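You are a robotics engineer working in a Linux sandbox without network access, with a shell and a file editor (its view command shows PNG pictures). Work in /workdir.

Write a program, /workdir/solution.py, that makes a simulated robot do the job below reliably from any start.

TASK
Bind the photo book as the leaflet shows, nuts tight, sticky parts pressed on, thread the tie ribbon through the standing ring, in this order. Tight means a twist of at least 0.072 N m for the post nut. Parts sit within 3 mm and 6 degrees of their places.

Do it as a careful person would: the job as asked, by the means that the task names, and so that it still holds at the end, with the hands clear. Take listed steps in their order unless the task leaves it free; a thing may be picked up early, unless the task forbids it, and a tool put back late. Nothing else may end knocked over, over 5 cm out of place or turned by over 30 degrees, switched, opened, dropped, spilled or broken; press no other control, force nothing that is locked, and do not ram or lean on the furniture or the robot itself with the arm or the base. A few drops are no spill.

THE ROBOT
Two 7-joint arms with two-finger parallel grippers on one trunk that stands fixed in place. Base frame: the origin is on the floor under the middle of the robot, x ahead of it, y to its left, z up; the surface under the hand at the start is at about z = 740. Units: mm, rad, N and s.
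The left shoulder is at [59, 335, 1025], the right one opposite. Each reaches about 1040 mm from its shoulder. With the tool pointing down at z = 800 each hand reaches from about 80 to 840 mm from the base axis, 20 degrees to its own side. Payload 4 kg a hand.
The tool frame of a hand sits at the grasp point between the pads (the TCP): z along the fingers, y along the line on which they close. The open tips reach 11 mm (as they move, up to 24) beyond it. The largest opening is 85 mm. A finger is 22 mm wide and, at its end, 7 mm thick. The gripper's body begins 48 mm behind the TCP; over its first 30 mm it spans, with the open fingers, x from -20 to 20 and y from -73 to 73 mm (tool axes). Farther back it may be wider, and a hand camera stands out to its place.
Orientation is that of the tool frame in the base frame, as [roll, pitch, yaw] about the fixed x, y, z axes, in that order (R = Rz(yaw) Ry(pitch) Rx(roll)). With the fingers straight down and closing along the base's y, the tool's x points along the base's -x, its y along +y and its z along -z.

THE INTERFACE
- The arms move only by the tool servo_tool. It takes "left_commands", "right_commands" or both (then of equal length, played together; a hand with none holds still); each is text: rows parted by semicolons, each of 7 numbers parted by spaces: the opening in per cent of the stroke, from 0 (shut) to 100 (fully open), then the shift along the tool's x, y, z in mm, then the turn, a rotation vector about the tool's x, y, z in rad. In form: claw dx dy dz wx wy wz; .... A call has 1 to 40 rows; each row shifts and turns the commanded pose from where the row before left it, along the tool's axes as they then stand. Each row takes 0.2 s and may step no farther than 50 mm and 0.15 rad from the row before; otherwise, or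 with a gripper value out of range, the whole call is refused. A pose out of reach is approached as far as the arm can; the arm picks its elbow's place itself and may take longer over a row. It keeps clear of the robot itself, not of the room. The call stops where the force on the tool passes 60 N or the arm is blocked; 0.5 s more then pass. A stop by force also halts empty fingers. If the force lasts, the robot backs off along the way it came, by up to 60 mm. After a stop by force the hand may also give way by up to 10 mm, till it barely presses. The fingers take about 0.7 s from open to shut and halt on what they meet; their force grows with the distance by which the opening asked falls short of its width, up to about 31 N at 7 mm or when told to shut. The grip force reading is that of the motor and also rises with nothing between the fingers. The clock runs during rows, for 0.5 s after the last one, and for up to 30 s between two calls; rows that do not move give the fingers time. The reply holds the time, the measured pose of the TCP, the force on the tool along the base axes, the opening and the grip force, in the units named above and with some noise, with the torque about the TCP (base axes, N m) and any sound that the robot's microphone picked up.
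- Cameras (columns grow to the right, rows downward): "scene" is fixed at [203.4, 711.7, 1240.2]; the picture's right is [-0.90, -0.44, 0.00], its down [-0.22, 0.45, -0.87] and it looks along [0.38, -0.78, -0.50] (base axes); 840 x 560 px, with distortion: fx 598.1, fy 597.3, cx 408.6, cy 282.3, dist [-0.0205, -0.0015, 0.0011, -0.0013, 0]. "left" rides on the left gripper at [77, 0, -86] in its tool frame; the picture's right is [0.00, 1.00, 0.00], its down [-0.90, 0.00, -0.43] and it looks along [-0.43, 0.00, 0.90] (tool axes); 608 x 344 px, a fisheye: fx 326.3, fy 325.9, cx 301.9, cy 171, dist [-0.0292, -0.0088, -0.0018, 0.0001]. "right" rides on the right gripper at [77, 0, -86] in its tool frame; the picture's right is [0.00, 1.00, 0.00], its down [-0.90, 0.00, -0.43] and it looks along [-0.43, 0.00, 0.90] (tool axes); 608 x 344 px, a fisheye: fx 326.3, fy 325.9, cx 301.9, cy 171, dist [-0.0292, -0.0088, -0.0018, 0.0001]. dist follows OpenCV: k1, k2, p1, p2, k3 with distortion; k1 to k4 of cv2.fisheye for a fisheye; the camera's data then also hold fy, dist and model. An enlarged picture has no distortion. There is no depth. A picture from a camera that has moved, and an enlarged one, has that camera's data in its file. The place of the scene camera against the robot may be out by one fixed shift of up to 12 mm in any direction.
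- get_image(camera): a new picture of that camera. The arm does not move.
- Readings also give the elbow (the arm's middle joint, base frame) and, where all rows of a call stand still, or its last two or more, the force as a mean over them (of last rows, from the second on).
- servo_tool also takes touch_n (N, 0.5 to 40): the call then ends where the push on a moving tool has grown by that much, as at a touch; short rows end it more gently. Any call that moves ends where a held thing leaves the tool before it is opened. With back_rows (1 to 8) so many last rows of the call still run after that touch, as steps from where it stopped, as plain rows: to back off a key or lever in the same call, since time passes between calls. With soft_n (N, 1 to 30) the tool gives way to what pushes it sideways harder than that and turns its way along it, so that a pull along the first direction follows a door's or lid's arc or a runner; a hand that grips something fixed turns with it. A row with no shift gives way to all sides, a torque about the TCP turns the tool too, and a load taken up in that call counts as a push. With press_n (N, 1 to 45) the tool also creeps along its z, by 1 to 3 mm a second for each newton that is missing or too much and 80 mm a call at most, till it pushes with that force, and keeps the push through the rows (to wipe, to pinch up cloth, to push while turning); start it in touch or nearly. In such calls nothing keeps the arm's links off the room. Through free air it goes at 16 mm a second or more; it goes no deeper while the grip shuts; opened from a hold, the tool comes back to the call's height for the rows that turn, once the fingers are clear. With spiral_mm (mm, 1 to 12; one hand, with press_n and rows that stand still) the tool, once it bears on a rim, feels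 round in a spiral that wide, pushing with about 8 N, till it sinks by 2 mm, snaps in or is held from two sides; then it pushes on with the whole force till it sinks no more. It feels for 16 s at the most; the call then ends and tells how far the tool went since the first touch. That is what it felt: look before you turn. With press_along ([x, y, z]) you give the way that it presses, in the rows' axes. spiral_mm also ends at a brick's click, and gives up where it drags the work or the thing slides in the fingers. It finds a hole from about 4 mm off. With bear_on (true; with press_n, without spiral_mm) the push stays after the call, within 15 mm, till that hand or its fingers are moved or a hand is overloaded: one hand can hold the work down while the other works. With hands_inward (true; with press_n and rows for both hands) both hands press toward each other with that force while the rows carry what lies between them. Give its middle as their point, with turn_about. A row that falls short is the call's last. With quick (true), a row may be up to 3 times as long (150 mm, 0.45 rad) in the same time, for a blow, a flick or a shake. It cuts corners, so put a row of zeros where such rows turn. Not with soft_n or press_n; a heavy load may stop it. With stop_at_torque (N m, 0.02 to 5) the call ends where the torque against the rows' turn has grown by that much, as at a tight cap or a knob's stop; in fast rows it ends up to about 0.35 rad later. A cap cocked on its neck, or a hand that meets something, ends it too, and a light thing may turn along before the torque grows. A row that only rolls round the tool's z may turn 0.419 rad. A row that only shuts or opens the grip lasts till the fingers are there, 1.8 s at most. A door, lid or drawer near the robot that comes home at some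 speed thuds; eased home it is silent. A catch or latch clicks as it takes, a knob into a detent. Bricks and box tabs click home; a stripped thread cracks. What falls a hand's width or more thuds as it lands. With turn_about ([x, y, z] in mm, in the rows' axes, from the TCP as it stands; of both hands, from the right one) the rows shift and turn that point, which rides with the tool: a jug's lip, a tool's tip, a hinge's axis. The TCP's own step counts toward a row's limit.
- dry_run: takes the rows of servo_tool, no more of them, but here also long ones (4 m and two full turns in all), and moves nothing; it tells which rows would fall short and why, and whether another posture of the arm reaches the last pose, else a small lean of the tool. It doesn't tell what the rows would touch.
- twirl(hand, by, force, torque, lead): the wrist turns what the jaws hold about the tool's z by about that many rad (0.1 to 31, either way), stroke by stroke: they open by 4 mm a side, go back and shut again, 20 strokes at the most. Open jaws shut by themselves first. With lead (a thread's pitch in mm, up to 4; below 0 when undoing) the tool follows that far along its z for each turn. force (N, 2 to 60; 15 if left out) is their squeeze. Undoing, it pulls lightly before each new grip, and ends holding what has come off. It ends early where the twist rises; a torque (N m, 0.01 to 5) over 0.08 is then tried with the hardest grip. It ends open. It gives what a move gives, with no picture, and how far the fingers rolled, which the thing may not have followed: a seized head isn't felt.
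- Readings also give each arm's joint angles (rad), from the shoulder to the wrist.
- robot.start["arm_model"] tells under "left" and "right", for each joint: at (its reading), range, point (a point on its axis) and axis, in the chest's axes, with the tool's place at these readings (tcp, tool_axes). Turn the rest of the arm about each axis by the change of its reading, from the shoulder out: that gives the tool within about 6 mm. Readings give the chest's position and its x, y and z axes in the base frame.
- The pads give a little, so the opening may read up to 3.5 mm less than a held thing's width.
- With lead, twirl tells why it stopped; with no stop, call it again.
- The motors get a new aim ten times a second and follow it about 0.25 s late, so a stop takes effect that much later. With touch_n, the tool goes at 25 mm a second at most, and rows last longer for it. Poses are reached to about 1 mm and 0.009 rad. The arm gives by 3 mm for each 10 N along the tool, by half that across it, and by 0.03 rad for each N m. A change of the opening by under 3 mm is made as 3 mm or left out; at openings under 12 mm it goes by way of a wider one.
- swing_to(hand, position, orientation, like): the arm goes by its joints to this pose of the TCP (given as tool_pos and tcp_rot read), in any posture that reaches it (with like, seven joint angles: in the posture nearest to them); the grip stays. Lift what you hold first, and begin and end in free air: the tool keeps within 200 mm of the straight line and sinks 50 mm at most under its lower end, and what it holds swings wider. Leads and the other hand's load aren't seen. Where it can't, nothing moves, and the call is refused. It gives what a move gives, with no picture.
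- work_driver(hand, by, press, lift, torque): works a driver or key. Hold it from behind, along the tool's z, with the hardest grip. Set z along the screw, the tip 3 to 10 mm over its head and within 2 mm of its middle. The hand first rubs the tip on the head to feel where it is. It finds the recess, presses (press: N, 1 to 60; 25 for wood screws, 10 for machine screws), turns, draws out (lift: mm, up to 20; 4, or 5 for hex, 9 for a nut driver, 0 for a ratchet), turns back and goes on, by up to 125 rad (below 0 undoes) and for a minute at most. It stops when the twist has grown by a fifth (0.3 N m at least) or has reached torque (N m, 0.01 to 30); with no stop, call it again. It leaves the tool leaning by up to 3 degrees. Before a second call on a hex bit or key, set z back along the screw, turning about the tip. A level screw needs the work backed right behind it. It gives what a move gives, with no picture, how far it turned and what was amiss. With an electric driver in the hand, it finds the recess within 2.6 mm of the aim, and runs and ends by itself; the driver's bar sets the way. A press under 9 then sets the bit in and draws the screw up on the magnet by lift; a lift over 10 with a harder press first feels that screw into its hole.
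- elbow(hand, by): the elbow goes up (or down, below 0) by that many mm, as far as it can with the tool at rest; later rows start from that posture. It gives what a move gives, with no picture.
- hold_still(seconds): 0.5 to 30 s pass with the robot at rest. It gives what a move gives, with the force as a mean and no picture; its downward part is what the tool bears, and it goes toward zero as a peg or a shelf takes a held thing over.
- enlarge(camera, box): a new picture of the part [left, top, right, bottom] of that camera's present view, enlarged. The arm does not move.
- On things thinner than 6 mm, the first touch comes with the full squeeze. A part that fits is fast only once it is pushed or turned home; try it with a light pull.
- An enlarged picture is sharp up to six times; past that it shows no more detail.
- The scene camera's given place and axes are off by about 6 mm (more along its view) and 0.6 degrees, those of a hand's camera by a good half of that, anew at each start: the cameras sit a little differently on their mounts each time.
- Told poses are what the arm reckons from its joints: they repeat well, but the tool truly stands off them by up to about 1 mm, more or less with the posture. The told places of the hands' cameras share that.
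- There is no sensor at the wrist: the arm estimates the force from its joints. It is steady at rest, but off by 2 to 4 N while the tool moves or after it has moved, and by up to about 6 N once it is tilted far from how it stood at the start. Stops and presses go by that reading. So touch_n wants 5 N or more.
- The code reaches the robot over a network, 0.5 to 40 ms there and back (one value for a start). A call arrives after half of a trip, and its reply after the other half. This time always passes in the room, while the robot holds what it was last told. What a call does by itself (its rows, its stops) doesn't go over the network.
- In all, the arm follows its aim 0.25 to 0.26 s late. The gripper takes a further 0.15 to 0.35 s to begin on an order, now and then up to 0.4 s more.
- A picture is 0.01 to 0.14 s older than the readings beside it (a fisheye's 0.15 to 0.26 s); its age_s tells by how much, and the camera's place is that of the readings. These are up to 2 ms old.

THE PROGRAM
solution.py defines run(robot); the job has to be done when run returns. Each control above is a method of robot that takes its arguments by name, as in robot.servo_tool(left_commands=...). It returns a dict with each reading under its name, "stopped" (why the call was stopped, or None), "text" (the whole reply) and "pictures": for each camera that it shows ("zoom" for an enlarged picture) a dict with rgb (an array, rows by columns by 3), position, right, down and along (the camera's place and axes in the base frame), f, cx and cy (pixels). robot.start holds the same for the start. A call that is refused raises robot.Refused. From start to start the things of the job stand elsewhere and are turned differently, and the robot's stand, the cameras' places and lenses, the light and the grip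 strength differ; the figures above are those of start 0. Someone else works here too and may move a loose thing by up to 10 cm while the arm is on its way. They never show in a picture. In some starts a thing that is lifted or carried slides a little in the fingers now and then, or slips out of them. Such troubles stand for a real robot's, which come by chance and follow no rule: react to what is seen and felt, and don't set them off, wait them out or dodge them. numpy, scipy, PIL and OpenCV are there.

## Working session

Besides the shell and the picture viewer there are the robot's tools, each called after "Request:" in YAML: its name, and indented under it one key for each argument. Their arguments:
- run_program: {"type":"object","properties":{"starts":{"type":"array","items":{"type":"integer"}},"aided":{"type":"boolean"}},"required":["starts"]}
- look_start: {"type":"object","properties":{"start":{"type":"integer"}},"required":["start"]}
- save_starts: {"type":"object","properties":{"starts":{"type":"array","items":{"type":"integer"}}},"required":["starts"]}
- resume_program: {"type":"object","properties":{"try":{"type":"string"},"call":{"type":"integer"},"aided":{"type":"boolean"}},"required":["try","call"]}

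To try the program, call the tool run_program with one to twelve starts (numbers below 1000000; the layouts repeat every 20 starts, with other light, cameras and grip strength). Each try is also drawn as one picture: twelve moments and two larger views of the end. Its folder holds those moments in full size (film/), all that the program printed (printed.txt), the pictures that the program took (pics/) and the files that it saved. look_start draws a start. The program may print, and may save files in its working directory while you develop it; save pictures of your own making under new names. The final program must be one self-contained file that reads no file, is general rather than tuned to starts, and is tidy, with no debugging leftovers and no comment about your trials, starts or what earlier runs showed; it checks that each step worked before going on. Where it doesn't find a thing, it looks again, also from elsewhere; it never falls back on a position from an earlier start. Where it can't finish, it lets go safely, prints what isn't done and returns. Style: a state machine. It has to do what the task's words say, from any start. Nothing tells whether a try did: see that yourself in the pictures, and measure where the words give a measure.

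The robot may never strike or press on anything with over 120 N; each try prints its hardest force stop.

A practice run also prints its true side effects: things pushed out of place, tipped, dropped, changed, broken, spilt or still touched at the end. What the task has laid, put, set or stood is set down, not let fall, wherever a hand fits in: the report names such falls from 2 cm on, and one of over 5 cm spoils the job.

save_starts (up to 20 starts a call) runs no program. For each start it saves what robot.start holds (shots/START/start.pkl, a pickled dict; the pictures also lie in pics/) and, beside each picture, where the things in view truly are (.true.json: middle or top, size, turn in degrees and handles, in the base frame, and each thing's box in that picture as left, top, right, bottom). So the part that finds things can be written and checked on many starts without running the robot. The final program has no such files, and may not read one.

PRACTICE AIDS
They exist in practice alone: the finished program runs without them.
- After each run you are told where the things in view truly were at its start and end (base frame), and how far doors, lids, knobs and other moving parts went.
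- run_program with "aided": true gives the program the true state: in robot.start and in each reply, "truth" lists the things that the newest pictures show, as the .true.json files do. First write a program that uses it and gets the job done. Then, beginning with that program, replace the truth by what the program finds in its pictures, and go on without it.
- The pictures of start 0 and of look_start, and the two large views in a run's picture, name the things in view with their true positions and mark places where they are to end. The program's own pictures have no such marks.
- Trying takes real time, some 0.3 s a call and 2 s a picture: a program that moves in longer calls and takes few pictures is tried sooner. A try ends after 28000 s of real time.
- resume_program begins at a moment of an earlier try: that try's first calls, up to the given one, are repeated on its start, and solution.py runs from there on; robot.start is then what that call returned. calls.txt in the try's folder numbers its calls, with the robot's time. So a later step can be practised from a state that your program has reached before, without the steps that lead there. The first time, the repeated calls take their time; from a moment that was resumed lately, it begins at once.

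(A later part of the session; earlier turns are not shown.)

```bash
cd /workdir; cat src/d_parts.py
```

```text
# ---------------------------------------------------------------- the parts

# A part's origin is the middle of its underside. Its x runs along the book from the posts to the
# tags. The jig's origin is that of the back cover lying in it.

BOARD = 746.0
RACK = 754.0
JIG_HEIGHT = 790.0
JIG_FLOOR = -38.0
JIG_BASE = shift(0, -40, JIG_FLOOR)
JIG_SIZE = (190, 210)
POSTS = np.array([(-44, 19, 0), (-44, -19, 0)], float)
POST_TOP = 38.0
HOOP_HEIGHT = 12.0
NUT_HEIGHT = 11.0

GREY = Tint((-0.05, 0.05), (-0.04, 0.04), 0.3)
WOOD = Tint((0.05, 0.7), (-0.46, -0.11))
BRASS = Tint((-0.1, 0.8), (-9.0, -0.21), yellow=0.19)
PINK = Tint((-0.14, 0.5), (0.045, 0.24), 0.45)
PALE = Tint((-0.2, 0.55), (0.025, 0.3), 0.6)
CREAM = Tint((-0.18, 0.09), (-0.13, 0.12), 0.55)
RED = Tint((0.55, 9.0), (-0.1, 0.5))
GREEN = Tint((-0.6, -0.12), (-0.4, -0.1), 0.3)
BLUE = Tint((-0.5, -0.08), (0.1, 0.6))
YELLOW = Tint((-0.3, 0.16), (-9.0, -0.33))
PURPLE = Tint((-0.04, 0.5), (0.24, 9.0))
ORANGE = Tint((0.12, 0.7), (-0.5, -0.2))
TEAL = Tint((-9.0, -0.35), (-0.2, 0.2))


def holes_at(x, z):
    return np.concatenate([circle((x, y, z), HOLE_RADIUS, inward=True) for y in POSTS[:, 1]])


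def page_edges():
    """The outline of a page; beside the photo it must not be taken for the photo's own."""
    edges = np.r_[rectangle(108, 58, 2, 2), holes_at(-44, 2)]
    edges[edges[:, 0] > -32, 10] = 1.0
    return edges


def heart_corners():
    lobe = [(7.5 + 7.5 * math.cos(a), 5.5 + 7.5 * math.sin(a)) for a in np.radians(np.arange(-45, 166, 15))]
    return [(0, -13)] + lobe + [(-x, y) for x, y in reversed(lobe)]


def post_edges(posts, lowest):
    """The edges of posts from a height up, as seen from an eye."""
    heights = np.arange(max(lowest, POST_TOP - 16), POST_TOP - 1.4, 1.0)
    tips = [circle(post + POST_TOP * UP, 1.5, room=1.3) for post in posts]
    return lambda eye: np.concatenate(tips + [cylinder_sides(eye, post, 2.5, heights) for post in posts])


JIG_EDGES = rectangle(*JIG_SIZE, JIG_FLOOR - 1, 11, 4, (0, -40))
TAG_EDGES = np.r_[polygon([(35, 11), (26, 20), (-35, 20), (-35, -20), (26, -20), (35, -11)], 1.5, 1.5),
                  circle((24, 0, 1.8), 7, inward=True)]
GREEN_TAG_EDGES = np.r_[TAG_EDGES[TAG_EDGES[:, 0] > 9], rectangle(39.4, 36, 1.5, 0, middle=(-13.3, 0))]
GREEN_TAG_HEAD = np.r_[polygon([(35, 11), (26, 20), (7, 20), (7, -20), (26, -20), (35, -11)], 1.5, 1.5),
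                       circle((24, 0, 1.8), 7, inward=True)]
COVER_EDGES = rectangle(108, 58, 3, 3)
NUT_EDGES = np.r_[circle((0, 0, NUT_HEIGHT), 2.8, inward=True), circle((0, 0, NUT_HEIGHT), 6.7, room=1.2)]
HOOP = around(24)[:, [0, 2, 1]] * 8 + HOOP_HEIGHT * UP
HOOP_SPOKES = unit(HOOP - HOOP_HEIGHT * UP)
HOOP_EDGES = np.concatenate([edge_rows(HOOP + out * HOOP_SPOKES + (0, side, 0), unit(out * HOOP_SPOKES + (0, side, 0)), UP)
                             for out in (-1, 1) for side in (-1.2, 1.2)])

COVER_BODY = lattice((-54, 54), (-29, 29), (2, 3))
RING_BODY = lattice((-10.8, 10.8), (-10.8, 10.8), (0.1, 2.9))
NUT_BODY = np.concatenate([around(20) * radius + z * UP for radius, z in ((5.8, 0), (7.6, 3.6), (7.6, 10.3), (6.7, 11))])


class Hold(NamedTuple):
    """Where on a part the finger tips meet, the jaws' yaw there, and the width between them."""

    point: tuple
    width: float
    yaw: float = 0.0


@dataclasses.dataclass(frozen=True, eq=False)
class Part:
    """What a part looks like and how it is taken.

    spot yields rough poses from any view, and measure gives an exact one from three views, or None.
    The first hold is the one that the part is put in place by. A part with a body has been tipped
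    out, and may lie any way up.
    """

    name: str
    tint: Tint
    spot: Callable
    measure: Callable
    radius: float
    thickness: float
    holds: list
    squeeze: float = 5.0
    edges: np.ndarray = None
    outline: np.ndarray = None
    body: np.ndarray = None
    holes: float = 0.0
    pattern: float = 4.0

    def middle(self, pose):
        return apply(pose, (0, 0, self.thickness / 2))


def spot_jig(view):
    """Where a wide view shows a wooden plate of the size of the jig's base, or None."""
    for patch in patches(view, solid(view, WOOD, 4, 8), JIG_HEIGHT + JIG_FLOOR, 25000, 46000):
        middle, sides, angle = cv2.minAreaRect(patch[:, :2].astype(np.float32))
        if abs(min(sides) - 190) < 14 and abs(max(sides) - 210) < 14:
            yaw = math.radians(angle + (90 if sides[0] > sides[1] else 0))
            return level(*middle, JIG_HEIGHT + JIG_FLOOR, wrap(yaw + math.pi / 2, math.pi) - math.pi / 2) @ inverse(JIG_BASE)
    return None


def shows_sheet(part, view, pose):
    """Whether a sheet's own colour shows between its holes, or else in its middle."""
    return view.share(part.tint, apply(pose, lattice(part.holes + span(6, 2), span(10, 2), part.thickness))) > 0.55


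def spot_sheets(part, view, z):
    holes = find_holes(view, level(*view.middle[:2], z + part.thickness), view.radius)
    for a, b in hole_pairs(holes, 3.5):
        across = holes[b] - holes[a]
        middle = view.eye + ((holes[a] + holes[b]) / 2 - view.eye) * HOLE_SPACING / np.linalg.norm(across)
        yaw = wrap(math.atan2(across[1], across[0]), math.pi) - math.pi / 2
        poses = np.array([level(*middle, way) @ shift(-part.holes, 0, -part.thickness) for way in (yaw, yaw + math.pi)])
        pose = clearest([view], part.edges, poses, 1.5) if part.holes else poses[0]
        if shows_sheet(part, view, pose):
            yield pose


def spot_shapes(part, view, z):
    mask = solid(view, part.tint, part.pattern, 4)
    outline = (part.edges if part.outline is None else part.outline)[::2]
    size, middle = np.ptp(outline[:, :2], axis=0), shift(*outline[:, :2].mean(0), 0)
    outline, slack = np.c_[apply(inverse(middle), outline[:, :3]), outline[:, 3:]], span(size.max() / 4, size.max() / 32)
    for patch in patches(view, mask, z + part.thickness, 0.3 * size.prod(), 1.6 * size.prod()):
        poses = variations(level(*patch.mean(0)[:2], z), x=slack, y=slack, yaw=span(math.pi, 0.12))
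        pose, score = best_cover(view, mask, outline, poses, 2.5)
        if score > 0.3:
            poses = variations(pose, x=span(6, 1), y=span(5, 1), yaw=np.r_[span(0.12, 0.03), math.pi + span(0.12, 0.03)])
            yield clearest([view], part.edges[::2], poses @ inverse(middle), 1.0)


def spot_brass(part, view, z):
    for patch in patches(view, solid(view, BRASS, 4, 4.5), z, 90, 900):
        extent = 2 * cv2.minEnclosingCircle(patch[:, :2].astype(np.float32))[1]
        if part is NUT or extent > 20:
            yield level(*patch.mean(0) - part.thickness / 2 * UP)


def nearest_spot(part, view, guess):
    return min(part.spot(part, view, guess[2, 3]), key=lambda pose: gap(place(pose), place(guess)), default=None)


def on_rack(pose):
    return abs(pose[2, 3] - RACK) < 2 and tilt(pose) < 0.05


def measure_flat(part, views, guess):
    spots = [(view, nearest_spot(part, view, guess)) for view in views]
    spots = [(view, pose) for view, pose in spots if pose is not None and gap(place(pose), place(guess)) < 22]
    if not spots:
        return None
    middle = crossing([(view, apply(pose, (0, 0, part.thickness))) for view, pose in spots])
    poses = np.concatenate([variations(level(*middle, heading(pose)), x=span(2, 2), y=span(2, 2), z=span(3, 3),
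                                       roll=span(0.72, 0.12), pitch=span(0.4, 0.1)) for _, pose in spots])
    pose = clearest(views, part.edges[::3], poses @ shift(0, 0, -part.thickness), 1.5)
    pose, share = fit_edges(views, part.edges, pose, ANY_WAY, (4, 3, 2, 1, 1))
    return pose if share > 0.55 else None


def blob_middle(views, tint, near, within):
    """The point at which the views' rays through the nearest blob of a tint meet."""
    sights = []
    for view in views:
        blobs = [patch.mean(0) for patch in patches(view, solid(view, tint, 4, 4.5), near[2], 70)]
        blob = min(blobs, key=lambda middle: gap(middle, near), default=None)
        if blob is not None and gap(blob, near) < within:
            sights.append((view, blob))
    return crossing(sights) if len(sights) > 1 else None


def measure_cover(part, views, guess):
    guess = nearest_spot(part, views[0], guess)
    if guess is None:
        return None
    pose, _ = fit_body(views, part.tint, part.body, variations(guess, z=span(10, 5), roll=span(0.2, 0.2), pitch=span(0.2, 0.2)), 3)
    pose, share = fit_edges(views, part.edges, pose, ANY_WAY, (3, 2, 1, 1))
    posts = lattice(POSTS[0, 0], POSTS[:, 1], np.arange(8, 36, 2))
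    ways = [pose, pose @ turn(0, 0, math.pi)]
    shown = [np.mean([view.share(BRASS, apply(way, posts)) for view in views]) for way in ways]
    return ways[np.argmax(shown)] if share > 0.5 and max(shown) > 0.4 else None


def tumbled(middle, height, spins):
    """Poses in which a thing may lie with its middle, at a height above its foot, near a point."""
    slants = [(0, 0)] + [(yaw, slant) for yaw in span(math.pi, math.pi / 6)[1:] for slant in (0.4, 0.8, 1.2, 1.6)]
    return [level(*middle + offset, yaw) @ turn(slant, 0, 0) @ level(0, 0, -height, spin)
            for yaw, slant in slants for spin in spins for offset in (np.zeros(3), *(2.5 * around(4)))]


def upright_nut(views, guess):
    """The pose of a nut that stands on its collar near a pose, going by its top face, or None."""
    pose = clearest(views, NUT_EDGES, variations(levelled(guess), x=span(2, 0.5), y=span(2, 0.5), z=span(6, 1)))
    pose, share = fit_edges(views, NUT_EDGES, pose, leeway(2, 2, 2, 0, 0, 0), (1.2, 1, 1))
    return pose if share > 0.6 else None


def measure_nut(part, views, guess):
    middle = blob_middle(views, BRASS, part.middle(guess), 20)
    if middle is None:
        return None
    pose, share = fit_body(views, BRASS, part.body, tumbled(middle, 6.5, [0]))
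    standing = upright_nut(views, level(*middle - 6.5 * UP)) if share < 0.8 or abs(pose[2, 2]) > 0.95 else None
    return standing if standing is not None else pose if share > 0.6 else None


def measure_ring(part, views, guess):
    middle = blob_middle(views, BRASS, place(guess), 20)
    if middle is None:
        return None
    pose, share = fit_body(views, BRASS, part.body, tumbled(middle, 1.5, span(0.6, 0.3)), 12)
    ways = [pose @ shift(0, 0, 1.5) @ turn(flip, 0, 0) @ level(0, 0, -1.5, spin)
            for flip in (0, math.pi) for spin in (0, math.pi / 2)]
    ways = np.array([way for way in ways if apply(way, HOOP)[:, 2].min() > TABLE - 2] or ways)
    return clearest(views, HOOP_EDGES, ways, 1.0) if share > 0.5 else None


def confirm(part, view, pose):
    """The pose of a measured part as one more view shows it, or None if it is no longer there."""
    if part.tint is BRASS:
        misses = outline_misses(view, distance_outside(view, BRASS), part.body, pose[None])
        return pose if np.mean(abs(misses) < 1.2) > 0.3 else None
    pose, share = fit_edges([view], part.edges, pose, LYING, (3, 2, 1, 1))
    return pose if share > 0.45 else None


def measure_posts(view, book, posts, lowest):
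    """The pose of the book, going by what shows of its posts above a height, or None."""
    edges = post_edges(posts, lowest)
    pose = clearest([view], edges, variations(book, x=span(4, 0.4), y=span(4, 0.4)))
    pose, share = fit_edges([view], edges, pose, leeway(3, 3, 0, 0, 0, len(posts) - 1), (1.2, 1.2, 1.2))
    return pose if share > 0.35 else None


def holds_across(width, z, *places):
    return [Hold((x, 0, z), width) for x in places]


def page(name, tint):
    return Part(f"{name} page", tint, spot_sheets, measure_flat, 70, 2, holds_across(58, -2.5, -40, -15, 15, 42),
                edges=page_edges(), holes=-44)


QUARTER = math.pi / 2
PAGES = [page("blue", BLUE), page("yellow", YELLOW), page("purple", PURPLE), page("orange", ORANGE), page("teal", TEAL)]
SPACER = Part("spacer", CREAM, spot_sheets, measure_flat, 45, 3,
              holds_across(58, -2, 0) + [Hold((0, y, -2), 20, QUARTER) for y in (0, 22, -22)],
              edges=np.r_[rectangle(20, 58, 3, 3), holes_at(0, 3)])
FRONT_COVER = Part("front cover", PINK, spot_sheets, measure_flat, 70, 3, holds_across(58, -2, -40, -15, 15, 42),
                   edges=np.r_[COVER_EDGES, holes_at(-44, 3)], holes=-44)
BACK_COVER = Part("back cover", PINK, spot_shapes, measure_cover, 70, 3, holds_across(42.5, 16, -44), 8,
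                  COVER_EDGES, body=COVER_BODY)
GREEN_TAG = Part("green tag", GREEN, spot_shapes, measure_flat, 55, 1.5, holds_across(40, -2.5, 28, 0, -26), 4,
                 GREEN_TAG_EDGES, GREEN_TAG_HEAD)
WHITE_TAG = Part("white tag", PALE, spot_shapes, measure_flat, 55, 1.5, holds_across(40, -2.5, 23, 0, -26), 4,
                 TAG_EDGES, pattern=14)
HEART = Part("heart", RED, spot_shapes, measure_flat, 30, 4, [Hold((0, 0, 0.8), 26), Hold((0, 5, 0.8), 30, QUARTER)], 4,
             polygon(heart_corners(), 4, 4, 1))
RING = Part("standing ring", BRASS, spot_brass, measure_ring, 30, 3, holds_across(2.1, 4, 0), body=RING_BODY)
NUT = Part("nut", BRASS, spot_brass, measure_nut, 22, NUT_HEIGHT, holds_across(15, 2, 0), edges=NUT_EDGES, body=NUT_BODY)
```

```bash
cd /workdir; cat dev/h.py dev/lib.py dev/vm.py dev/sum.sh dev/x6.py dev/x9.py; ls runs | grep 053
```

```text
# ================= dev harness
import sys, pickle, time, base64, traceback
np.set_printoptions(precision=2, suppress=True, linewidth=200)
LOG, SNAPS, CALLS = [], [], [0]
STOP_AT, RESUME = None, None
def who(n=2):
    f, names = sys._getframe(n), []
    while f and len(names) < 6:
        if f.f_code.co_name in ("step", "_step", "run"): break
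        if not f.f_code.co_name.startswith(("<", "_")): names.append(f.f_code.co_name)
        f = f.f_back
    return [x for x in names if x not in ("watch", "look_down", "look_round", "look")]
def show(p): return "None" if p is None else "%s rpy %s" % (place(p).round(1), np.degrees(Rotation.from_matrix(p[:3, :3]).as_euler("xyz")).round(1))
def state(a, what=""):
    r = a.link.readings
    print("   ", what, a.side, "t", r["time_s"], time.strftime("%H:%M:%S"), place(a.pose), "F", a.reading("force"), "w", a.width, "g", a.reading("gripper_force"))
_look = Arm.look
def look(self, point, radius, tag=""):
    v = _look(self, point, radius)
    LOG.append(dict(jpg=cv2.imencode(".jpg", v.rgb.astype(np.uint8)[..., ::-1], [cv2.IMWRITE_JPEG_QUALITY, 97, cv2.IMWRITE_JPEG_SAMPLING_FACTOR, cv2.IMWRITE_JPEG_SAMPLING_FACTOR_444])[1], f=v.told_focus, cx=v.centre[0], cy=v.centre[1], position=v.told[:3, 3], right=v.told[:3, 0], down=v.told[:3, 1], along=v.told[:3, 2],
                    cam=self.side, tag=tag or (who() + [""])[0], mount=self.mount, zoom=self.zoom, width=self.width, point=np.array(point), radius=radius, grey=self.grey, tool=self.pose, marks=[], fits=[], state=CURRENT[0]))
    v.log, v.index = LOG[-1], len(LOG) - 1
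    return v
Arm.look = look
CURRENT = [""]
_fit = fit_edges
def fit_edges(views, edges, pose, *a, **k):
    p, s = _fit(views, edges, pose, *a, **k)
    for v in views:
        v.log["marks"].append(v.project(apply(p, (edges(apply(inverse(p), v.eye)) if callable(edges) else edges)[:, :3]))); v.log["fits"].append((pose, p, s))
    print("    fit", [v.index for v in views], "/".join(who()[:2]), "%.2f" % s, show(p), "| moved", show(inverse(pose) @ p))
    return p, s
_body = fit_body
def fit_body(views, tint, body, guesses, *a):
    t = time.time(); p, s = _body(views, tint, body, guesses, *a)
    for v in views: v.log["marks"].append(v.project(apply(p, body))); v.log["fits"].append((guesses[0], p, s))
    print("    body", [v.index for v in views], "/".join(who()[:2]), "%.2f" % s, show(p), "tilt %.0f" % np.degrees(tilt(p)), "%.1fs" % (time.time() - t))
    return p, s
_hind = hindrances
def hindrances(sighting, grips, missed):
    t = time.time(); s = _hind(sighting, grips, missed)
    if len(sighting.views) > 1: print("    hind", [v.index for v in sighting.views], "best", s.argmin(), np.sort(s)[:6].round(1), "%.1fs" % (time.time() - t))
    return s
_offset = offset
def offset(goal, pose):
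    print("    off", show(inverse(goal) @ pose)); return _offset(goal, pose)
_call = Link.call
def call(self, control, **k):
    CALLS[0] += 1
    r = _call(self, control, **k)
    side = "left" if "left_commands" in k or k.get("hand") == "left" else "right"
    if r.get("stopped"):
        print("    STOP", "/".join(who()[:4]), "touch" if "changed by as much" in r["stopped"] else r["stopped"][:150], r.get(side + "_tool_pos"), r.get(side + "_force"))
    if control == "twirl": print("    twirl", r["fingers rolled"], r.get(side + "_tool_pos"), r.get(side + "_force"), r.get(side + "_torque"), r.get(side + "_gripper_width"))
    for l in r.get("text", "").split("\n"):
        if "out of reach" in l: print("    SHORT", "/".join(who()[:4]), l[:250])
        if "sound" in l or "heard" in l or "microphone" in l: print("    SOUND", "/".join(who()[:4]), l[:200])
    return r
Link.call = call
def traced(cls, name):
    f = getattr(cls, name)
    def _g(self, *a, **k):
        try: return f(self, *a, **k)
        finally: state(self, name)
    setattr(cls, name, _g)
for _n in ("jaws", "push"): traced(Hand, _n)
_onr = on_ribbon
def on_ribbon(views, frame, points):
    p = _onr(views, frame, points)
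    for v in views: v.log["marks"].append(v.project(apply(frame, p[::max(1, len(p) // 150)]))); v.log["frame"] = frame
    print("    ribbon", [v.index for v in views], "/".join(who()[:2]), len(p), *((p.min(0), p.max(0)) if len(p) else ()))
    return p
_grips = ribbon_grips
def ribbon_grips(view, jig, n):
    t = time.time(); e, st = _grips(view, jig, n); print("    ends", view.index, [(place(inverse(jig) @ x)[:2].round(), round(np.degrees(heading(inverse(jig) @ x)) + 90), q) for x, q in e], len(st), "%.1fs" % (time.time() - t))
    view.log["marks"].append(view.project(np.array([apply(x, (d, 0, 0)) for x, _ in e for d in range(-22, 1, 2)] + [place(x) for x in st[::5]]).reshape(-1, 3))); view.log["jig"] = jig; return e, st
_pup = Threading.pinch_up
def pinch_up(self, target):
    print("    pinch", place(inverse(self.jig) @ target @ shift(-11, 0, 24))[:2].round(), "lean %.0f" % (180 - np.degrees(tilt(target)))); return _pup(self, target)
Threading.pinch_up = pinch_up
_draw = Threading.draw
def draw(self, hand, *a):
    hand.look(place(self.hoop), 30, "taken"); return _draw(self, hand, *a)
Threading.draw = draw
_over = Threading.hand_over
def hand_over(self, lean, end):
    print("    over lean %.0f" % np.degrees(lean), end, "corner", self.corner()); return _over(self, lean, end)
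Threading.hand_over = hand_over
_thr = Threading.push_through
def push_through(self, root, tip, height):
    c = self.corner(); print("    through root", root - c, "tip", tip - c, "droop %.0f" % -np.degrees(math.asin(unit(tip - root)[2]))); return _thr(self, root, tip, height)
Threading.push_through = push_through
def freeze(job):
    names = {v: k for k, v in globals().items() if isinstance(v, Part)}; names.update({p: i for i, p in enumerate(PAGES)})
    d = {k: v for k, v in vars(job).items() if k not in ("left", "right", "hands", "active", "left_at")}
    d["left_at"] = {names[k]: v for k, v in job.left_at.items()}; d["active"] = job.active and job.active.side
    d["H"] = [{k: (names[v] if k == "part" and v is not None else v) for k, v in vars(h).items() if k not in ("link", "chain", "overview")} for h in job.hands]
    return pickle.dumps(d)
def thaw(job, blob):
    d = pickle.loads(blob); part = lambda k: PAGES[k] if isinstance(k, int) else globals()[k]
    for h, hd in zip(job.hands, d.pop("H")):
        vars(h).update(hd); h.part = None if h.part is None else part(h.part)
    vars(job).update(d); job.left_at = {part(k): v for k, v in d["left_at"].items()}; job.active = d["active"] and getattr(job, d["active"])
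def experiment(job, st): return st
def run(robot):
    sys.stdout = open("out.txt", "w"); model = robot.start.get("arm_model")
    global RESUME
    RESUME = RESUME if robot.start['time_s'] > 0 else None
    try:
        if RESUME:
            name, CALLS[0], blob, model = pickle.loads(base64.b64decode(RESUME)); robot.start["arm_model"] = model
        job, st = Job(robot), State.FIND_JIG
        if RESUME: thaw(job, blob); st = experiment(job, State[name])
        while st not in (State.DONE, State.GIVEN_UP):
            CURRENT[0] = st.name; SNAPS.append((st.name, CALLS[0], freeze(job), model))
            print("==", len(SNAPS) - 1, st.name, "call", CALLS[0], "t", job.left.link.readings["time_s"], "pic", len(LOG), "laid", job.laid, "fail", job.failures, time.strftime("%H:%M:%S")); sys.stdout.flush()
            if st.name == STOP_AT: break
            st = job.step(st)
        print("END", st.name); job.finish()
    except Exception:
        traceback.print_exc(file=sys.stdout)
    finally:
        pickle.dump(LOG, open("log.pkl", "wb")); pickle.dump(SNAPS, open("snaps.pkl", "wb")); sys.stdout.flush()
import sys,os,pickle,glob,time; sys.path.insert(0,'/workdir/dev')
for f in sorted(glob.glob('/workdir/src/*.py')): exec(compile(open(f).read(),f,'exec'))
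from data import *; from view import sheet
np.set_printoptions(precision=2,suppress=True,linewidth=200)
def draw(view,items,scale=1):
    im=np.ascontiguousarray(np.clip(view.rgb,0,255).astype(np.uint8))
    if scale!=1: im=cv2.resize(im,None,fx=scale,fy=scale,interpolation=cv2.INTER_CUBIC)
    for pts,col in items:
        for u in view.project(np.array(pts).reshape(-1,3)):
            if np.all(np.abs(u)<5000): cv2.circle(im,tuple(int(round(x*8)) for x in (u+0.5)*scale-0.5),8,col,-1,cv2.LINE_AA,3)
    return im
def ortho(v,plane,half,step,grid=10):
    im=v.sample(grid_on(plane,half,step)); im=np.ascontiguousarray(im.transpose(1,0,2)[::-1].clip(0,255).astype(np.uint8))
    if grid:
        for k in np.arange(-(half//grid)*grid,half,grid):
            for l in np.arange(-(half//grid)*grid,half,grid):
                cv2.drawMarker(im,(int(round((k+half)/step)),im.shape[0]-1-int(round((l+half)/step))),(0,0,255) if k or l else (0,255,0),cv2.MARKER_CROSS,7)
    return im
class FakeLink:
    def __init__(s,i=5): s.readings=pickle.load(open(f'/workdir/shots/{i}/start.pkl','rb'))
_FL=FakeLink()
def arms(i):
    M=pickle.load(open('/workdir/tmp/mounts.pkl','rb')); out={}
    for h in ('left','right'):
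        a=Arm(_FL,h); a.mount,a.zoom=M[i,h]; out[h]=a
    return out
def views(i,tag,h):
    a=arms(i)[h]; T={t['name']:t for t in truth(i)}
    C=np.array(T['blue photo page']['centre'])+[0,65,0] if h=='left' else np.array(T['heart sticker']['centre'])+[83,-20,0]
    a.grey=table_grey([View(p,a,C,190) for p in tagged(survey(i),'cal',h)]); return [View(p,a,C,190) for p in tagged(survey(i),tag,h)]
from vm import runlog
def lv(p):
    a=Arm(_FL,p['cam']); a.mount,a.zoom=p['mount'],p['zoom']; a.grey=p.get('grey',a.grey); v=View(p,a,p['point'],p.get('radius',50)); v.width=p['width']; v.tool=p.get('tool'); return v
def show(p): return "%s rpy %s" % (place(p), np.degrees(Rotation.from_matrix(p[:3, :3]).as_euler("xyz")))
"""vm.py RUN cols size idx|tag ... : pictures of a run's log with their fitted marks"""
import sys,glob,pickle; sys.path.insert(0,'/workdir/dev')
import numpy as np, cv2
from view import sheet
class Pic(dict):
    def __missing__(s,k):
        if k!='rgb': raise KeyError(k)
        return np.ascontiguousarray(cv2.imdecode(s['jpg'],1)[...,::-1])
def runlog(r):
    g=glob.glob(f"/workdir/runs/{r}/log.pkl") or glob.glob(f"/workdir/runs/{r}*/log.pkl")
    return [Pic(p) for p in pickle.load(open(g[0],'rb'))]
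def marked(p):
    im=np.ascontiguousarray(p['rgb'])
    for m in p.get('marks',[])[-2:]:
        for u in m.reshape(-1,2):
            if np.all(np.abs(u)<5000): cv2.circle(im,tuple(int(round(x*8)) for x in u),8,(0,255,0),-1,cv2.LINE_AA,3)
    return im
if __name__=="__main__":
    ims=[];lab=[]
    for r in sys.argv[1].split(','):
        L=runlog(r); ids=[]
        for a in sys.argv[4:]:
            if ':' in a: ids+=list(range(len(L)))[slice(*[int(x) if x else None for x in a.split(':')])]
            elif a.lstrip('-').isdigit(): ids.append(int(a)%len(L))
            else: ids+=[i for i,p in enumerate(L) if a in (p['tag'],p.get('state'))]
        for i in ids: ims.append(marked(L[i])); lab.append(f"{r} {i} {L[i]['tag']}")
    sheet(ims,'/workdir/tmp/a.png',int(sys.argv[2]),int(sys.argv[3]),lab)
#!/bin/bash
# sum.sh RUN : troubles and the end of each try
for d in $(ls -d /workdir/runs/$1_* | sort -V); do echo "# $(basename $d)"; awk '/^==/{s=$2" "$3" pic "$9} /^While/{sub(/^While [^:]*: /,""); print "  ["s"] "$0} /left the tool|SOUND|SHORT/{print "  ["s"] "substr($0,5,110)} /^END|Error/{print "  "$0" (last "s")"}' $d/out.txt | cut -c1-170 | uniq; done
# short job: ring on the back cover, then the ribbon
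def _park_ring(self):
    self.ring = self.upend(RING, RING_SPOT, True); return State.BACK_COVER
def _press_cover(self):
    self.front = raised(self.book(self.right), -1.5); return State.RING
Job.park_ring, Job.press_cover = _park_ring, _press_cover
# peel experiments on layout 15; other starts do the whole job
VARIANT = [None]
_run = run
def run(robot):
    VARIANT[0] = KEYS.get(round(robot.start["pictures"]["scene"]["f"], 1))
    return _run(robot)
def _lift(hand, part, pose):
    v = VARIANT[0]
    way = -pose[:3, 0] * (1, 1, 0) if part is BACK_COVER else np.array([-1.0, 0, 0])
    way = unit(way); pivot = apply(pose, (-54, 0, 0)) if part is BACK_COVER else place(pose) + 15 * way
    axis, start = np.cross(UP, way), hand.pose
    up, angle = {15: (0.7, 35), 35: (6, 45), 55: (2.5, 20), 75: (0, 0)}[v]
    hand.look(part.middle(pose), part.radius + 25, "gripped")
    if angle:
        hand.go(raised(start, up), pace=2)
        ok = hand.go(*[raised(swung(start, pivot, axis * math.radians(a)), up) for a in np.linspace(0, angle, 15)[1:]], pace=3, touch_n=8)
        state(hand, "tilted %s" % ok); hand.look(part.middle(pose), part.radius + 25, "tilted")
        hand.go(raised(hand.pose, 35), pace=5); hand.wait(); hand.look(part.middle(pose) + 35 * UP, part.radius + 25, "lifted")
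        hand.go(raised(start, 45), pace=10)
    else:
        hand.go(*[raised(swung(start, place(pose), UP * math.radians(a)), 0) for a in (5, -5, 0)], pace=3)
        hand.play(hand.rows([raised(start, 45)], 150), quick=True); hand.forget_aim()
    hand.wait(); hand.look(part.middle(pose) + 45 * UP, part.radius + 25, "level")
_take = Hand.take
def _take2(self, sighting, grip):
    if VARIANT[0] is None: return _take(self, sighting, grip)
    move = self.move
    def _m(*t, pace=40.0):
        if pace == 8 and self.part is not None: return _lift(self, self.part, self.pose @ self.hold)
        return move(*t, pace=pace)
    self.move = _m
    try: _take(self, sighting, grip)
    finally: del self.move
Hand.take = _take2
_nut = Job.park_nut
def _park_nut(self):
    if VARIANT[0] is None: return _nut(self)
    self.right.watch(self.board(self.right), 150, 300, -QUARTER); return State.DONE
Job.park_nut = _park_nut
KEYS = {482.5: 15, 539.3: 35, 544.0: 55, 482.6: 75}
053_start15
053_start20
053_start22
053_start25
053_start28
053_start29
053_start35
053_start37
053_start52
053_start54
053_start55
053_start75
```

```bash
cd /workdir; awk '/^== .* RIBBON/{p=1} p' runs/053_start25/out.txt | cut -c1-190 | head -120
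```

```text
== 30 RIBBON call 995 t 2020.3 pic 139 laid 11 fail 0 19:19:26
    ends 139 [(array([ 16., 115.]), 0, np.float64(0.0)), (array([-16., 126.]), 0, np.float64(0.0))] 37 0.2s
    pinch [ 16. 115.] lean 3
    STOP play/go/lower/pinch_up touch [759.4, -111.1, 763.9] [0.4, -1.4, 1.7]
    ribbon [140, 141, 142] survey/free_end 4076 [-45.22  -1.2   -8.22] [-30.72   4.8   13.28]
    through root [ 4.29  1.23 -5.62] tip [ 12.98   0.49 -18.03] droop 55
    ribbon [143, 144, 145] survey/insert 4229 [ -0.6   -5.29 -11.46] [33.4   6.21  8.04]
    over lean -11 [11.85 -1.27 -6.57] corner [-3.46 -0.99  7.27]
    jaws left t 2080.8 19:20:51 [ 607.6 -129.8  849.7] F [-2.4, -2.5, 0.1] w 0.0 g 33.1
    jaws right t 2082.6 19:20:55 [ 652.8 -130.1  863.6] F [1.9, 1.0, 1.4] w 18.0 g 0.0
    jaws left t 2104.2 19:21:09 [ 512.4 -130.6  781.7] F [-1.2, -0.2, 0.9] w 16.1 g 0.0
    ribbon [147, 148] check/ribbon 1281 [-19.5  -2.  -14. ] [-14.5   3.5  -5.5]
    ribbon [147, 148] check/ribbon 0
    ribbon [147, 148] check/ribbon 0
While threading the ribbon: the ribbon does not run well through the standing ring.
    jaws right t 2124.8 19:21:22 [591.6 -95.5 936.2] F [0.6, 0.4, 0.8] w 85.2 g 0.1
== 31 RIBBON call 1063 t 2126.6 pic 149 laid 11 fail 1 19:21:23
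    ribbon [149, 150] check/ribbon 1314 [-19.5  -2.  -14. ] [-14.5   3.5  -5.5]
    ribbon [149, 150] check/ribbon 0
    ribbon [149, 150] check/ribbon 0
    ends 151 [(array([-18., 129.]), 7, np.float64(0.0)), (array([30., 54.]), -5, np.float64(0.0))] 26 0.2s
    pinch [30. 54.] lean 0
    STOP play/go/lower/pinch_up touch [699.3, -127.0, 775.6] [1.6, 0.0, 1.8]
    ribbon [152, 153, 154] survey/free_end 2304 [-45.58   0.15 -10.57] [-36.08   6.15  13.93]
    through root [ 4.54  3.08 -4.34] tip [ 10.23   3.33 -18.17] droop 68
    ribbon [155, 156, 157] survey/insert 2 [-0.6  -3.12  6.96] [-0.1  -2.62  7.46]
    ribbon [158, 159, 160] survey/free_end 370 [-44.57  -0.8    2.19] [-41.07   2.7   14.69]
    jaws right t 2213.3 19:23:58 [ 744.7 -135.5  768.1] F [1.6, -0.3, 0.2] w 16.1 g 0.2
While threading the ribbon: the ribbon's end has not come through the standing ring.
    jaws right t 2224.1 19:24:05 [ 744.2 -135.6  813.1] F [1.5, 0.3, -0.2] w 24.0 g 0.0
== 32 RIBBON call 1131 t 2225.8 pic 161 laid 11 fail 2 19:24:06
    ribbon [161, 162] check/ribbon 0
    ribbon [161, 162] check/ribbon 0
    ribbon [161, 162] check/ribbon 0
    ends 163 [(array([-12., 109.]), 218, np.float64(0.0))] 12 0.2s
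    pinch [-18. 116.] lean 5
    STOP play/go/lower/pinch_up touch [756.6, -73.0, 764.4] [1.2, -1.0, 1.1]
    jaws right t 2287.1 19:25:03 [ 711.7 -117.3  767.9] F [3.8, -0.7, -1.7] w 16.1 g 0.1
    ends 164 [] 3 0.2s
    ends 165 [] 3 0.2s
    ends 166 [] 7 0.3s
    ends 167 [] 6 0.2s
    ends 168 [] 4 0.3s
    ends 169 [] 1 0.2s
    pinch [37. 92.] lean 0
    STOP play/go/lower/pinch_up touch [736.4, -137.6, 764.5] [0.1, 1.1, 2.1]
    jaws right t 2337.9 19:26:09 [782.5 -75.7 770.1] F [1.5, -0.1, 1.1] w 16.1 g 0.0
While threading the ribbon: no end of the ribbon can be got hold of.
    jaws right t 2350.0 19:26:16 [782.2 -75.9 815.2] F [1.2, 1.4, -0.4] w 24.0 g 0.0
== 33 RIBBON call 1207 t 2351.7 pic 170 laid 11 fail 3 19:26:17
    ribbon [170, 171] check/ribbon 0
    ribbon [170, 171] check/ribbon 0
    ribbon [170, 171] check/ribbon 0
    ends 172 [(array([ 1., 95.]), 54, np.float64(1.32)), (array([ -8., 168.]), -22, np.float64(4.5)), (array([ -8., 124.]), 112, np.float64(2.56))] 10 0.2s
    pinch [ 1. 95.] lean 0
    STOP play/go/lower/pinch_up touch [736.4, -87.0, 764.5] [1.3, -0.5, 2.3]
    ribbon [173, 174, 175] survey/free_end 0
    jaws right t 2428.2 19:27:38 [ 745.8 -136.2  767.4] F [0.9, -0.2, 1.0] w 16.1 g 0.1
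    ends 176 [(array([ 45., 105.]), 58, np.float64(5.88))] 14 0.3s
    pinch [ 45. 105.] lean 0
    STOP play/go/lower/pinch_up touch [746.1, -131.6, 765.3] [1.6, -0.5, 2.1]
    ribbon [177, 178, 179] survey/free_end 4510 [-44.57  -1.13  -8.71] [-24.07   8.87  14.29]
    through root [ 4.33  2.35 -3.73] tip [ 16.23   7.55 -18.11] droop 48
    ribbon [180, 181, 182] survey/insert 2909 [ -0.51  -2.53 -11.71] [17.49  9.47  5.29]
    over lean -11 [12.17  5.81 -8.37] corner [-3.37 -2.03  5.32]
    jaws left t 2489.8 19:29:46 [ 606.6 -133.7  850.9] F [-2.6, -3.5, 1.0] w 0.0 g 32.8
    jaws right t 2491.6 19:29:51 [ 652.6 -129.1  861.8] F [1.0, 0.6, 0.7] w 18.4 g 0.0
    jaws left t 2513.8 19:30:07 [ 511.8 -130.   781.6] F [0.2, -0.8, 1.8] w 16.1 g 0.1
    ribbon [184, 185] check/ribbon 0
    ribbon [184, 185] check/ribbon 0
    ribbon [184, 185] check/ribbon 0
While threading the ribbon: the ribbon does not run well through the standing ring.
    jaws right t 2535.3 19:30:21 [591.5 -95.7 936.7] F [1.4, -0.3, -0.4] w 85.2 g 0.1
== 34 RIBBON call 1316 t 2537.0 pic 186 laid 11 fail 4 19:30:22
    ribbon [186, 187] check/ribbon 0
    ribbon [186, 187] check/ribbon 0
    ribbon [186, 187] check/ribbon 0
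    ends 188 [(array([28., 49.]), 31, np.float64(4.86))] 2 0.2s
    ends 189 [] 2 0.1s
    ends 190 [(array([32., 46.]), 22, np.float64(5.38))] 1 0.2s
    ends 191 [(array([26., 48.]), 43, np.float64(4.12))] 2 0.2s
    pinch [16. 58.] lean 0
    STOP play/go/lower/pinch_up touch [704.2, -113.6, 775.9] [0.6, 1.1, 0.3]
    jaws right t 2601.5 19:31:37 [751.7 -75.8 768.4] F [0.2, -0.2, -0.1] w 16.1 g 0.1
    ends 192 [(array([-2., 98.]), 102, np.float64(5.4))] 8 0.2s
    pinch [-12. 110.] lean 5
    STOP play/go/lower/pinch_up touch [748.8, -76.4, 764.8] [0.2, 0.1, 2.5]
    STOP play/go/lay_down/stir touch [705.7, -116.0, 775.5] [1.4, -0.4, 0.0]
    jaws right t 2634.8 19:32:16 [ 705.8 -116.2  775.4] F [1.8, -2.7, 1.5] w 16.1 g 0.1
    ends 193 [] 1 0.3s
    ends 194 [] 1 0.2s
While threading the ribbon: no end of the ribbon can be got hold of.
    jaws right t 2655.3 19:32:33 [ 723.  -103.9  879.1] F [1.3, -1.4, -1.3] w 85.2 g 0.0
== 35 RIBBON call 1392 t 2657.0 pic 195 laid 11 fail 5 19:32:34
    ribbon [195, 196] check/ribbon 0
    ribbon [195, 196] check/ribbon 0
    ribbon [195, 196] check/ribbon 0
    ends 197 [] 4 0.2s
    ends 198 [] 2 0.2s
    ends 199 [(array([-6., 85.]), 98, np.float64(1.46))] 4 0.2s
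    ends 200 [] 0 0.2s
    ends 201 [] 1 0.2s
    ends 202 [] 2 0.2s
    ends 203 [] 3 0.2s
While threading the ribbon: no end of the ribbon can be got hold of.
    jaws right t 2724.2 19:33:26 [757.9 -86.8 879.2] F [1.2, 1.3, -1.0] w 85.2 g 0.0
END GIVEN_UP
```

```bash
cd /workdir; awk '/^== .* RIBBON/{p=1} p' runs/053_start29/out.txt | cut -c1-170 | head -100; echo; awk '/^== .* RING/{p=1} p' runs/053_start22/out.txt | cut -c1-170 | head -70
```

```text
== 28 RIBBON call 904 t 1836.5 pic 126 laid 11 fail 0 19:22:21
    ends 126 [(array([ 15., 116.]), 0, np.float64(0.0)), (array([-17., 127.]), -1, np.float64(0.0))] 27 0.3s
    pinch [ 15. 116.] lean 0
    STOP play/go/lower/pinch_up touch [712.1, -61.2, 764.0] [0.1, 0.4, -0.3]
    ribbon [127, 128, 129] survey/free_end 4941 [-44.15  -1.22 -13.61] [-13.15  10.78  14.89]
    jaws right t 1890.2 19:28:21 [696.3 -85.2 767.9] F [-0.4, -0.3, -0.8] w 16.1 g 0.1
    ends 130 [(array([ 44., 101.]), 7, np.float64(1.22)), (array([-17., 129.]), 3, np.float64(0.0))] 31 0.2s
    pinch [-17. 129.] lean 3
    STOP play/go/lower/pinch_up touch [723.2, -28.9, 764.7] [-0.6, -0.3, 0.2]
    STOP play/go/pinch_up/pinch_up stopped in row 6 (right hand): the held thing left the tool; the commanded pose is now the measured one [722.6, -28.3, 777.6] [0.0, 0.1
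    ribbon [131, 132, 133] survey/free_end 51 [-20.06   0.03 -13.96] [-15.06   1.53 -11.46]
    jaws right t 1939.3 19:33:53 [696.9  -5.4 768.5] F [-0.2, 0.8, -0.3] w 16.1 g 0.0
    ends 134 [(array([43., 96.]), 5, np.float64(0.08)), (array([-19., 121.]), -9, np.float64(0.0))] 28 0.3s
    pinch [43. 96.] lean 0
    STOP play/go/lower/pinch_up touch [692.5, -88.1, 764.0] [-0.2, 0.6, 0.1]
    ribbon [135, 136, 137] survey/free_end 6904 [-44.71  -2.77  -4.24] [-25.21   5.73  14.76]
    through root [ 4.53  1.07 -3.45] tip [ 18.71   0.13 -10.97] droop 28
    ribbon [138, 139, 140] survey/insert 3964 [  0.23  -9.87 -13.15] [25.73  3.63  6.35]
    over lean -16 [12.26 -0.88 -3.24] corner [-2.86 -1.07  4.55]
    jaws left t 1997.4 19:42:44 [560.9 -76.5 850.2] F [3.3, -0.7, 1.3] w 0.0 g 19.2
    jaws right t 1999.3 19:43:10 [607.8 -76.5 859.8] F [2.0, 1.8, -1.3] w 18.5 g 0.1
    jaws left t 2021.0 19:44:58 [466.2 -75.7 781.4] F [1.0, -1.2, 2.5] w 16.1 g 0.1
    ribbon [142, 143] check/ribbon 0
    ribbon [142, 143] check/ribbon 6 [14.5 -6.  -6. ] [14.5 -4.5 -5.5]
    ribbon [142, 143] check/ribbon 0
While threading the ribbon: the ribbon does not run well through the standing ring.
    jaws right t 2040.9 19:47:47 [545.8 -42.4 937.3] F [-0.8, 0.6, -0.6] w 85.3 g 0.2
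== 29 RIBBON call 1032 t 2042.6 pic 144 laid 11 fail 1 19:47:58
    ribbon [144, 145] check/ribbon 0
    ribbon [144, 145] check/ribbon 8 [14.5 -6.5 -6. ] [14.5 -4.5 -5.5]
    ribbon [144, 145] check/ribbon 0
    ends 146 [(array([ -7., 103.]), 218, np.float64(0.0))] 14 0.2s
    pinch [-1. 97.] lean 0
    STOP play/go/lower/pinch_up touch [690.5, -37.7, 764.1] [0.1, 1.3, 0.7]
    jaws right t 2094.5 19:53:50 [741.5 -65.3 769. ] F [0.5, 0.2, 0.1] w 16.1 g 0.0
    ends 147 [(array([ 21., 160.]), 183, np.float64(0.0))] 12 0.2s
    pinch [ 23. 124.] lean 0
    STOP play/go/lower/pinch_up touch [719.9, -65.5, 764.0] [-1.3, 0.7, 0.5]
    jaws right t 2126.0 19:58:03 [671.  -25.8 768.2] F [-0.7, 1.4, 1.0] w 16.1 g 0.0
    ends 148 [(array([-26., 107.]), 154, np.float64(0.0))] 11 0.2s
    pinch [-14.  83.] lean 0
    STOP play/go/lower/pinch_up touch [677.4, -37.1, 764.7] [-0.9, -0.3, 1.9]
    jaws right t 2156.0 20:02:12 [728.3 -65.4 768.4] F [-1.6, -1.0, -0.7] w 16.1 g 0.1
    ends 149 [(array([-11., 114.]), 250, np.float64(0.08))] 7 0.2s
    pinch [-11. 114.] lean 0
    STOP play/go/lower/pinch_up touch [695.3, -44.9, 763.9] [0.0, -0.1, 1.6]
    ribbon [150, 151, 152] survey/free_end 1099 [-45.22  -1.54 -13.5 ] [-13.22   1.96  15.  ]
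    jaws right t 2209.6 20:09:33 [695.9  -5.7 767.8] F [-0.5, 0.4, 0.6] w 16.1 g 0.0
    ends 153 [(array([-39.,  97.]), -29, np.float64(2.12))] 12 0.2s
    pinch [-39.  97.] lean 0
    STOP play/go/lower/pinch_up touch [691.9, -11.4, 765.2] [-0.7, 0.7, -0.1]
    ribbon [154, 155, 156] survey/free_end 4045 [-44.93  -3.65 -13.99] [-13.43   3.85  15.01]
    jaws right t 2258.4 20:17:06 [695.7  -5.5 767.6] F [0.3, 0.2, 0.4] w 16.4 g 0.1
    ends 157 [] 28 0.2s
    pinch [32. 84.] lean 0
    STOP play/go/lower/pinch_up touch [679.5, -82.1, 764.8] [-1.5, -0.6, 2.0]
    jaws right t 2288.0 20:21:49 [728.6 -26.  768.2] F [0.1, 0.7, 0.4] w 16.1 g 0.0
    ends 158 [] 21 0.2s
    pinch [ -3. 118.] lean 0
    STOP play/go/lower/pinch_up touch [713.7, -47.4, 765.0] [-1.3, 0.8, 0.8]
    jaws right t 2318.6 20:26:28 [663.  -65.8 767.3] F [0.5, 2.3, -0.1] w 16.1 g 0.1
While threading the ribbon: no end of the ribbon can be got hold of.
    jaws right t 2331.3 20:28:10 [662.8 -66.1 812.1] F [1.2, 0.2, -3.0] w 23.9 g 0.1
== 30 RIBBON call 1205 t 2333.1 pic 159 laid 11 fail 2 20:28:25
    ribbon [159, 160] check/ribbon 0
    ribbon [159, 160] check/ribbon 0
    ribbon [159, 160] check/ribbon 0
    ends 161 [(array([-10.,  82.]), -43, np.float64(2.4))] 12 0.2s
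    pinch [-17. 118.] lean 1
    STOP play/go/lower/pinch_up touch [712.0, -22.7, 764.1] [0.4, -0.3, -0.1]
    jaws right t 2395.4 20:36:14 [663.5 -65.4 768. ] F [-0.4, 0.5, -0.3] w 16.1 g 0.1
    ends 162 [(array([ 3., 80.]), -50, np.float64(3.42))] 1 0.2s
    pinch [ -2. 100.] lean 0
    STOP play/go/lower/pinch_up touch [692.3, -34.4, 764.8] [1.3, 0.7, 0.1]
    jaws right t 2426.4 20:41:45 [744.5 -66.  769.6] F [0.2, -0.2, -1.7] w 16.1 g 0.0
    ends 163 [(array([-10., 117.]), 212, np.float64(3.36))] 10 0.2s
    pinch [10. 98.] lean 0
    STOP play/go/lower/pinch_up touch [690.9, -45.7, 765.5] [0.7, -0.3, 1.4]
    jaws right t 2456.7 20:47:03 [741.8 -26.6 769.2] F [0.1, 1.0, -0.2] w 16.9 g 0.1
    ends 164 [] 3 0.3s
    pinch [-17. 139.] lean 4
    STOP play/go/lower/pinch_up touch [730.7, -21.9, 764.9] [-1.8, -1.4, 1.4]
    jaws right t 2488.4 20:52:30 [685.  -65.9 767.5] F [1.0, 0.2, -0.2] w 16.1 g 0.0
    ends 165 [(array([ 11., 123.]), -79, np.float64(7.0))] 5 0.2s
    pinch [ 11. 123.] lean 0
    STOP play/go/lower/pinch_up touch [711.0, -66.9, 765.6] [1.0, -0.9, 1.6]
    ribbon [166, 167, 168] survey/free_end 2438 [-44.35  -6.05 -13.61] [-12.85   5.95  11.89]
    jaws right t 2536.8 21:02:00 [696.2 -86.1 767.9] F [0.8, -0.1, 0.1] w 16.9 g 0.0
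    ends 169 [] 8 0.2s
    pinch [12. 91.] lean 0
    STOP play/go/lower/pinch_up touch [686.5, -61.7, 765.6] [0.6, 0.2, -0.1]
    jaws right t 2566.9 21:07:42 [735.1 -26.2 769.6] F [-0.3, 0.3, -1.2] w 16.1 g 0.1
    ends 170 [(array([ 32., 130.]), 62, np.float64(2.74)), (array([ 35., 111.]), 245, np.float64(0.58)), (array([-22., 141.]), 181, np.float64(0.0))] 22 0.2s
    pinch [ 35. 111.] lean 0
    STOP play/go/lower/pinch_up touch [692.0, -90.7, 764.9] [-0.7, -0.7, 0.3]
    ribbon [171, 172, 173] survey/free_end 756 [-45.37  -9.6  -13.82] [-12.37   2.4   16.68]
    jaws right t 2617.5 21:17:36 [695.  -85.8 767.2] F [0.8, 1.3, -1.6] w 16.1 g 0.1
While threading the ribbon: no end of the ribbon can be got hold of.
    jaws right t 2630.3 21:19:42 [694.4 -86.  811.8] F [0.4, 2.9, -1.5] w 23.9 g 0.0
== 31 RIBBON call 1380 t 2632.0 pic 174 laid 11 fail 3 21:20:00

== 27 RING call 908 t 1835.7 pic 125 laid 11 fail 0 19:37:03
    jaws right t 1848.9 19:37:13 [582.1 -85.3 780.2] F [0.1, -0.8, 0.2] w 1.9 g 19.5
    STOP play/go/lower/push touch [684.8, -78.5, 850.0] [0.4, -1.5, 1.6]
    push right t 1879.8 19:42:45 [684.5 -78.1 850.2] F [2.0, -0.9, 0.3] w 1.9 g 19.8
    jaws right t 1881.6 19:44:09 [684.5 -78.  850.3] F [1.5, -1.4, -1.1] w 16.0 g 0.1
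    body [126, 127, 128] measure_ring/inspect 0.82 [685.1 -77.8 822.2] rpy [-0.   4.2 -1.2] tilt 4 0.4s
    off [-0.   0.4  0. ] rpy [ 0.   0.  -0.4]
== 28 RIBBON call 953 t 1915.3 pic 129 laid 11 fail 0 19:48:30
    ends 129 [(array([-17., 127.]), 1, np.float64(0.0)), (array([ 15., 116.]), 0, np.float64(0.0))] 20 0.1s
    pinch [ 15. 116.] lean 15
    STOP play/go/lower/pinch_up touch [805.5, -60.8, 764.8] [0.8, -0.7, 2.4]
    ribbon [130, 131, 132] survey/free_end 6784 [-28.19   3.37  -1.49] [-5.19 12.37 15.51]
    through root [ 4.23  1.39 -1.57] tip [20.83 -0.8  -8.45] droop 22
    ribbon [133, 134, 135] survey/insert 4796 [ -0.49 -10.52  -9.61] [36.51  4.98  6.89]
    over lean 1 [12.25 -1.54 -3.06] corner [-3.64 -0.72  3.71]
    jaws left t 1980.6 20:02:24 [658.7 -76.3 849.8] F [1.6, -1.1, 2.0] w 0.0 g 20.5
    jaws right t 1982.5 20:03:05 [699.2 -77.2 861.9] F [0.5, -0.8, 1.6] w 17.9 g 0.2
    jaws left t 2004.0 20:06:27 [563.2 -75.7 781.6] F [0.5, -0.6, 1.0] w 16.0 g 0.1
    ribbon [137, 138] check/ribbon 1536 [-19.5  -4.  -14. ] [-14.5   3.   -5.5]
    ribbon [137, 138] check/ribbon 1734 [ 14.5  -2.5 -14. ] [19.5  3.5 -5.5]
    ribbon [137, 138] check/ribbon 1442 [ 42.  -3. -84.] [ 54.   3. -40.]
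END DONE
```

```bash
cd /workdir; python dev/vm.py 053_start25 4 400 139:149 177:186 && cp tmp/a.png tmp/b.png; python dev/vm.py 053_start29 4 400 126:131 135:144
```

```text
(no output)
```

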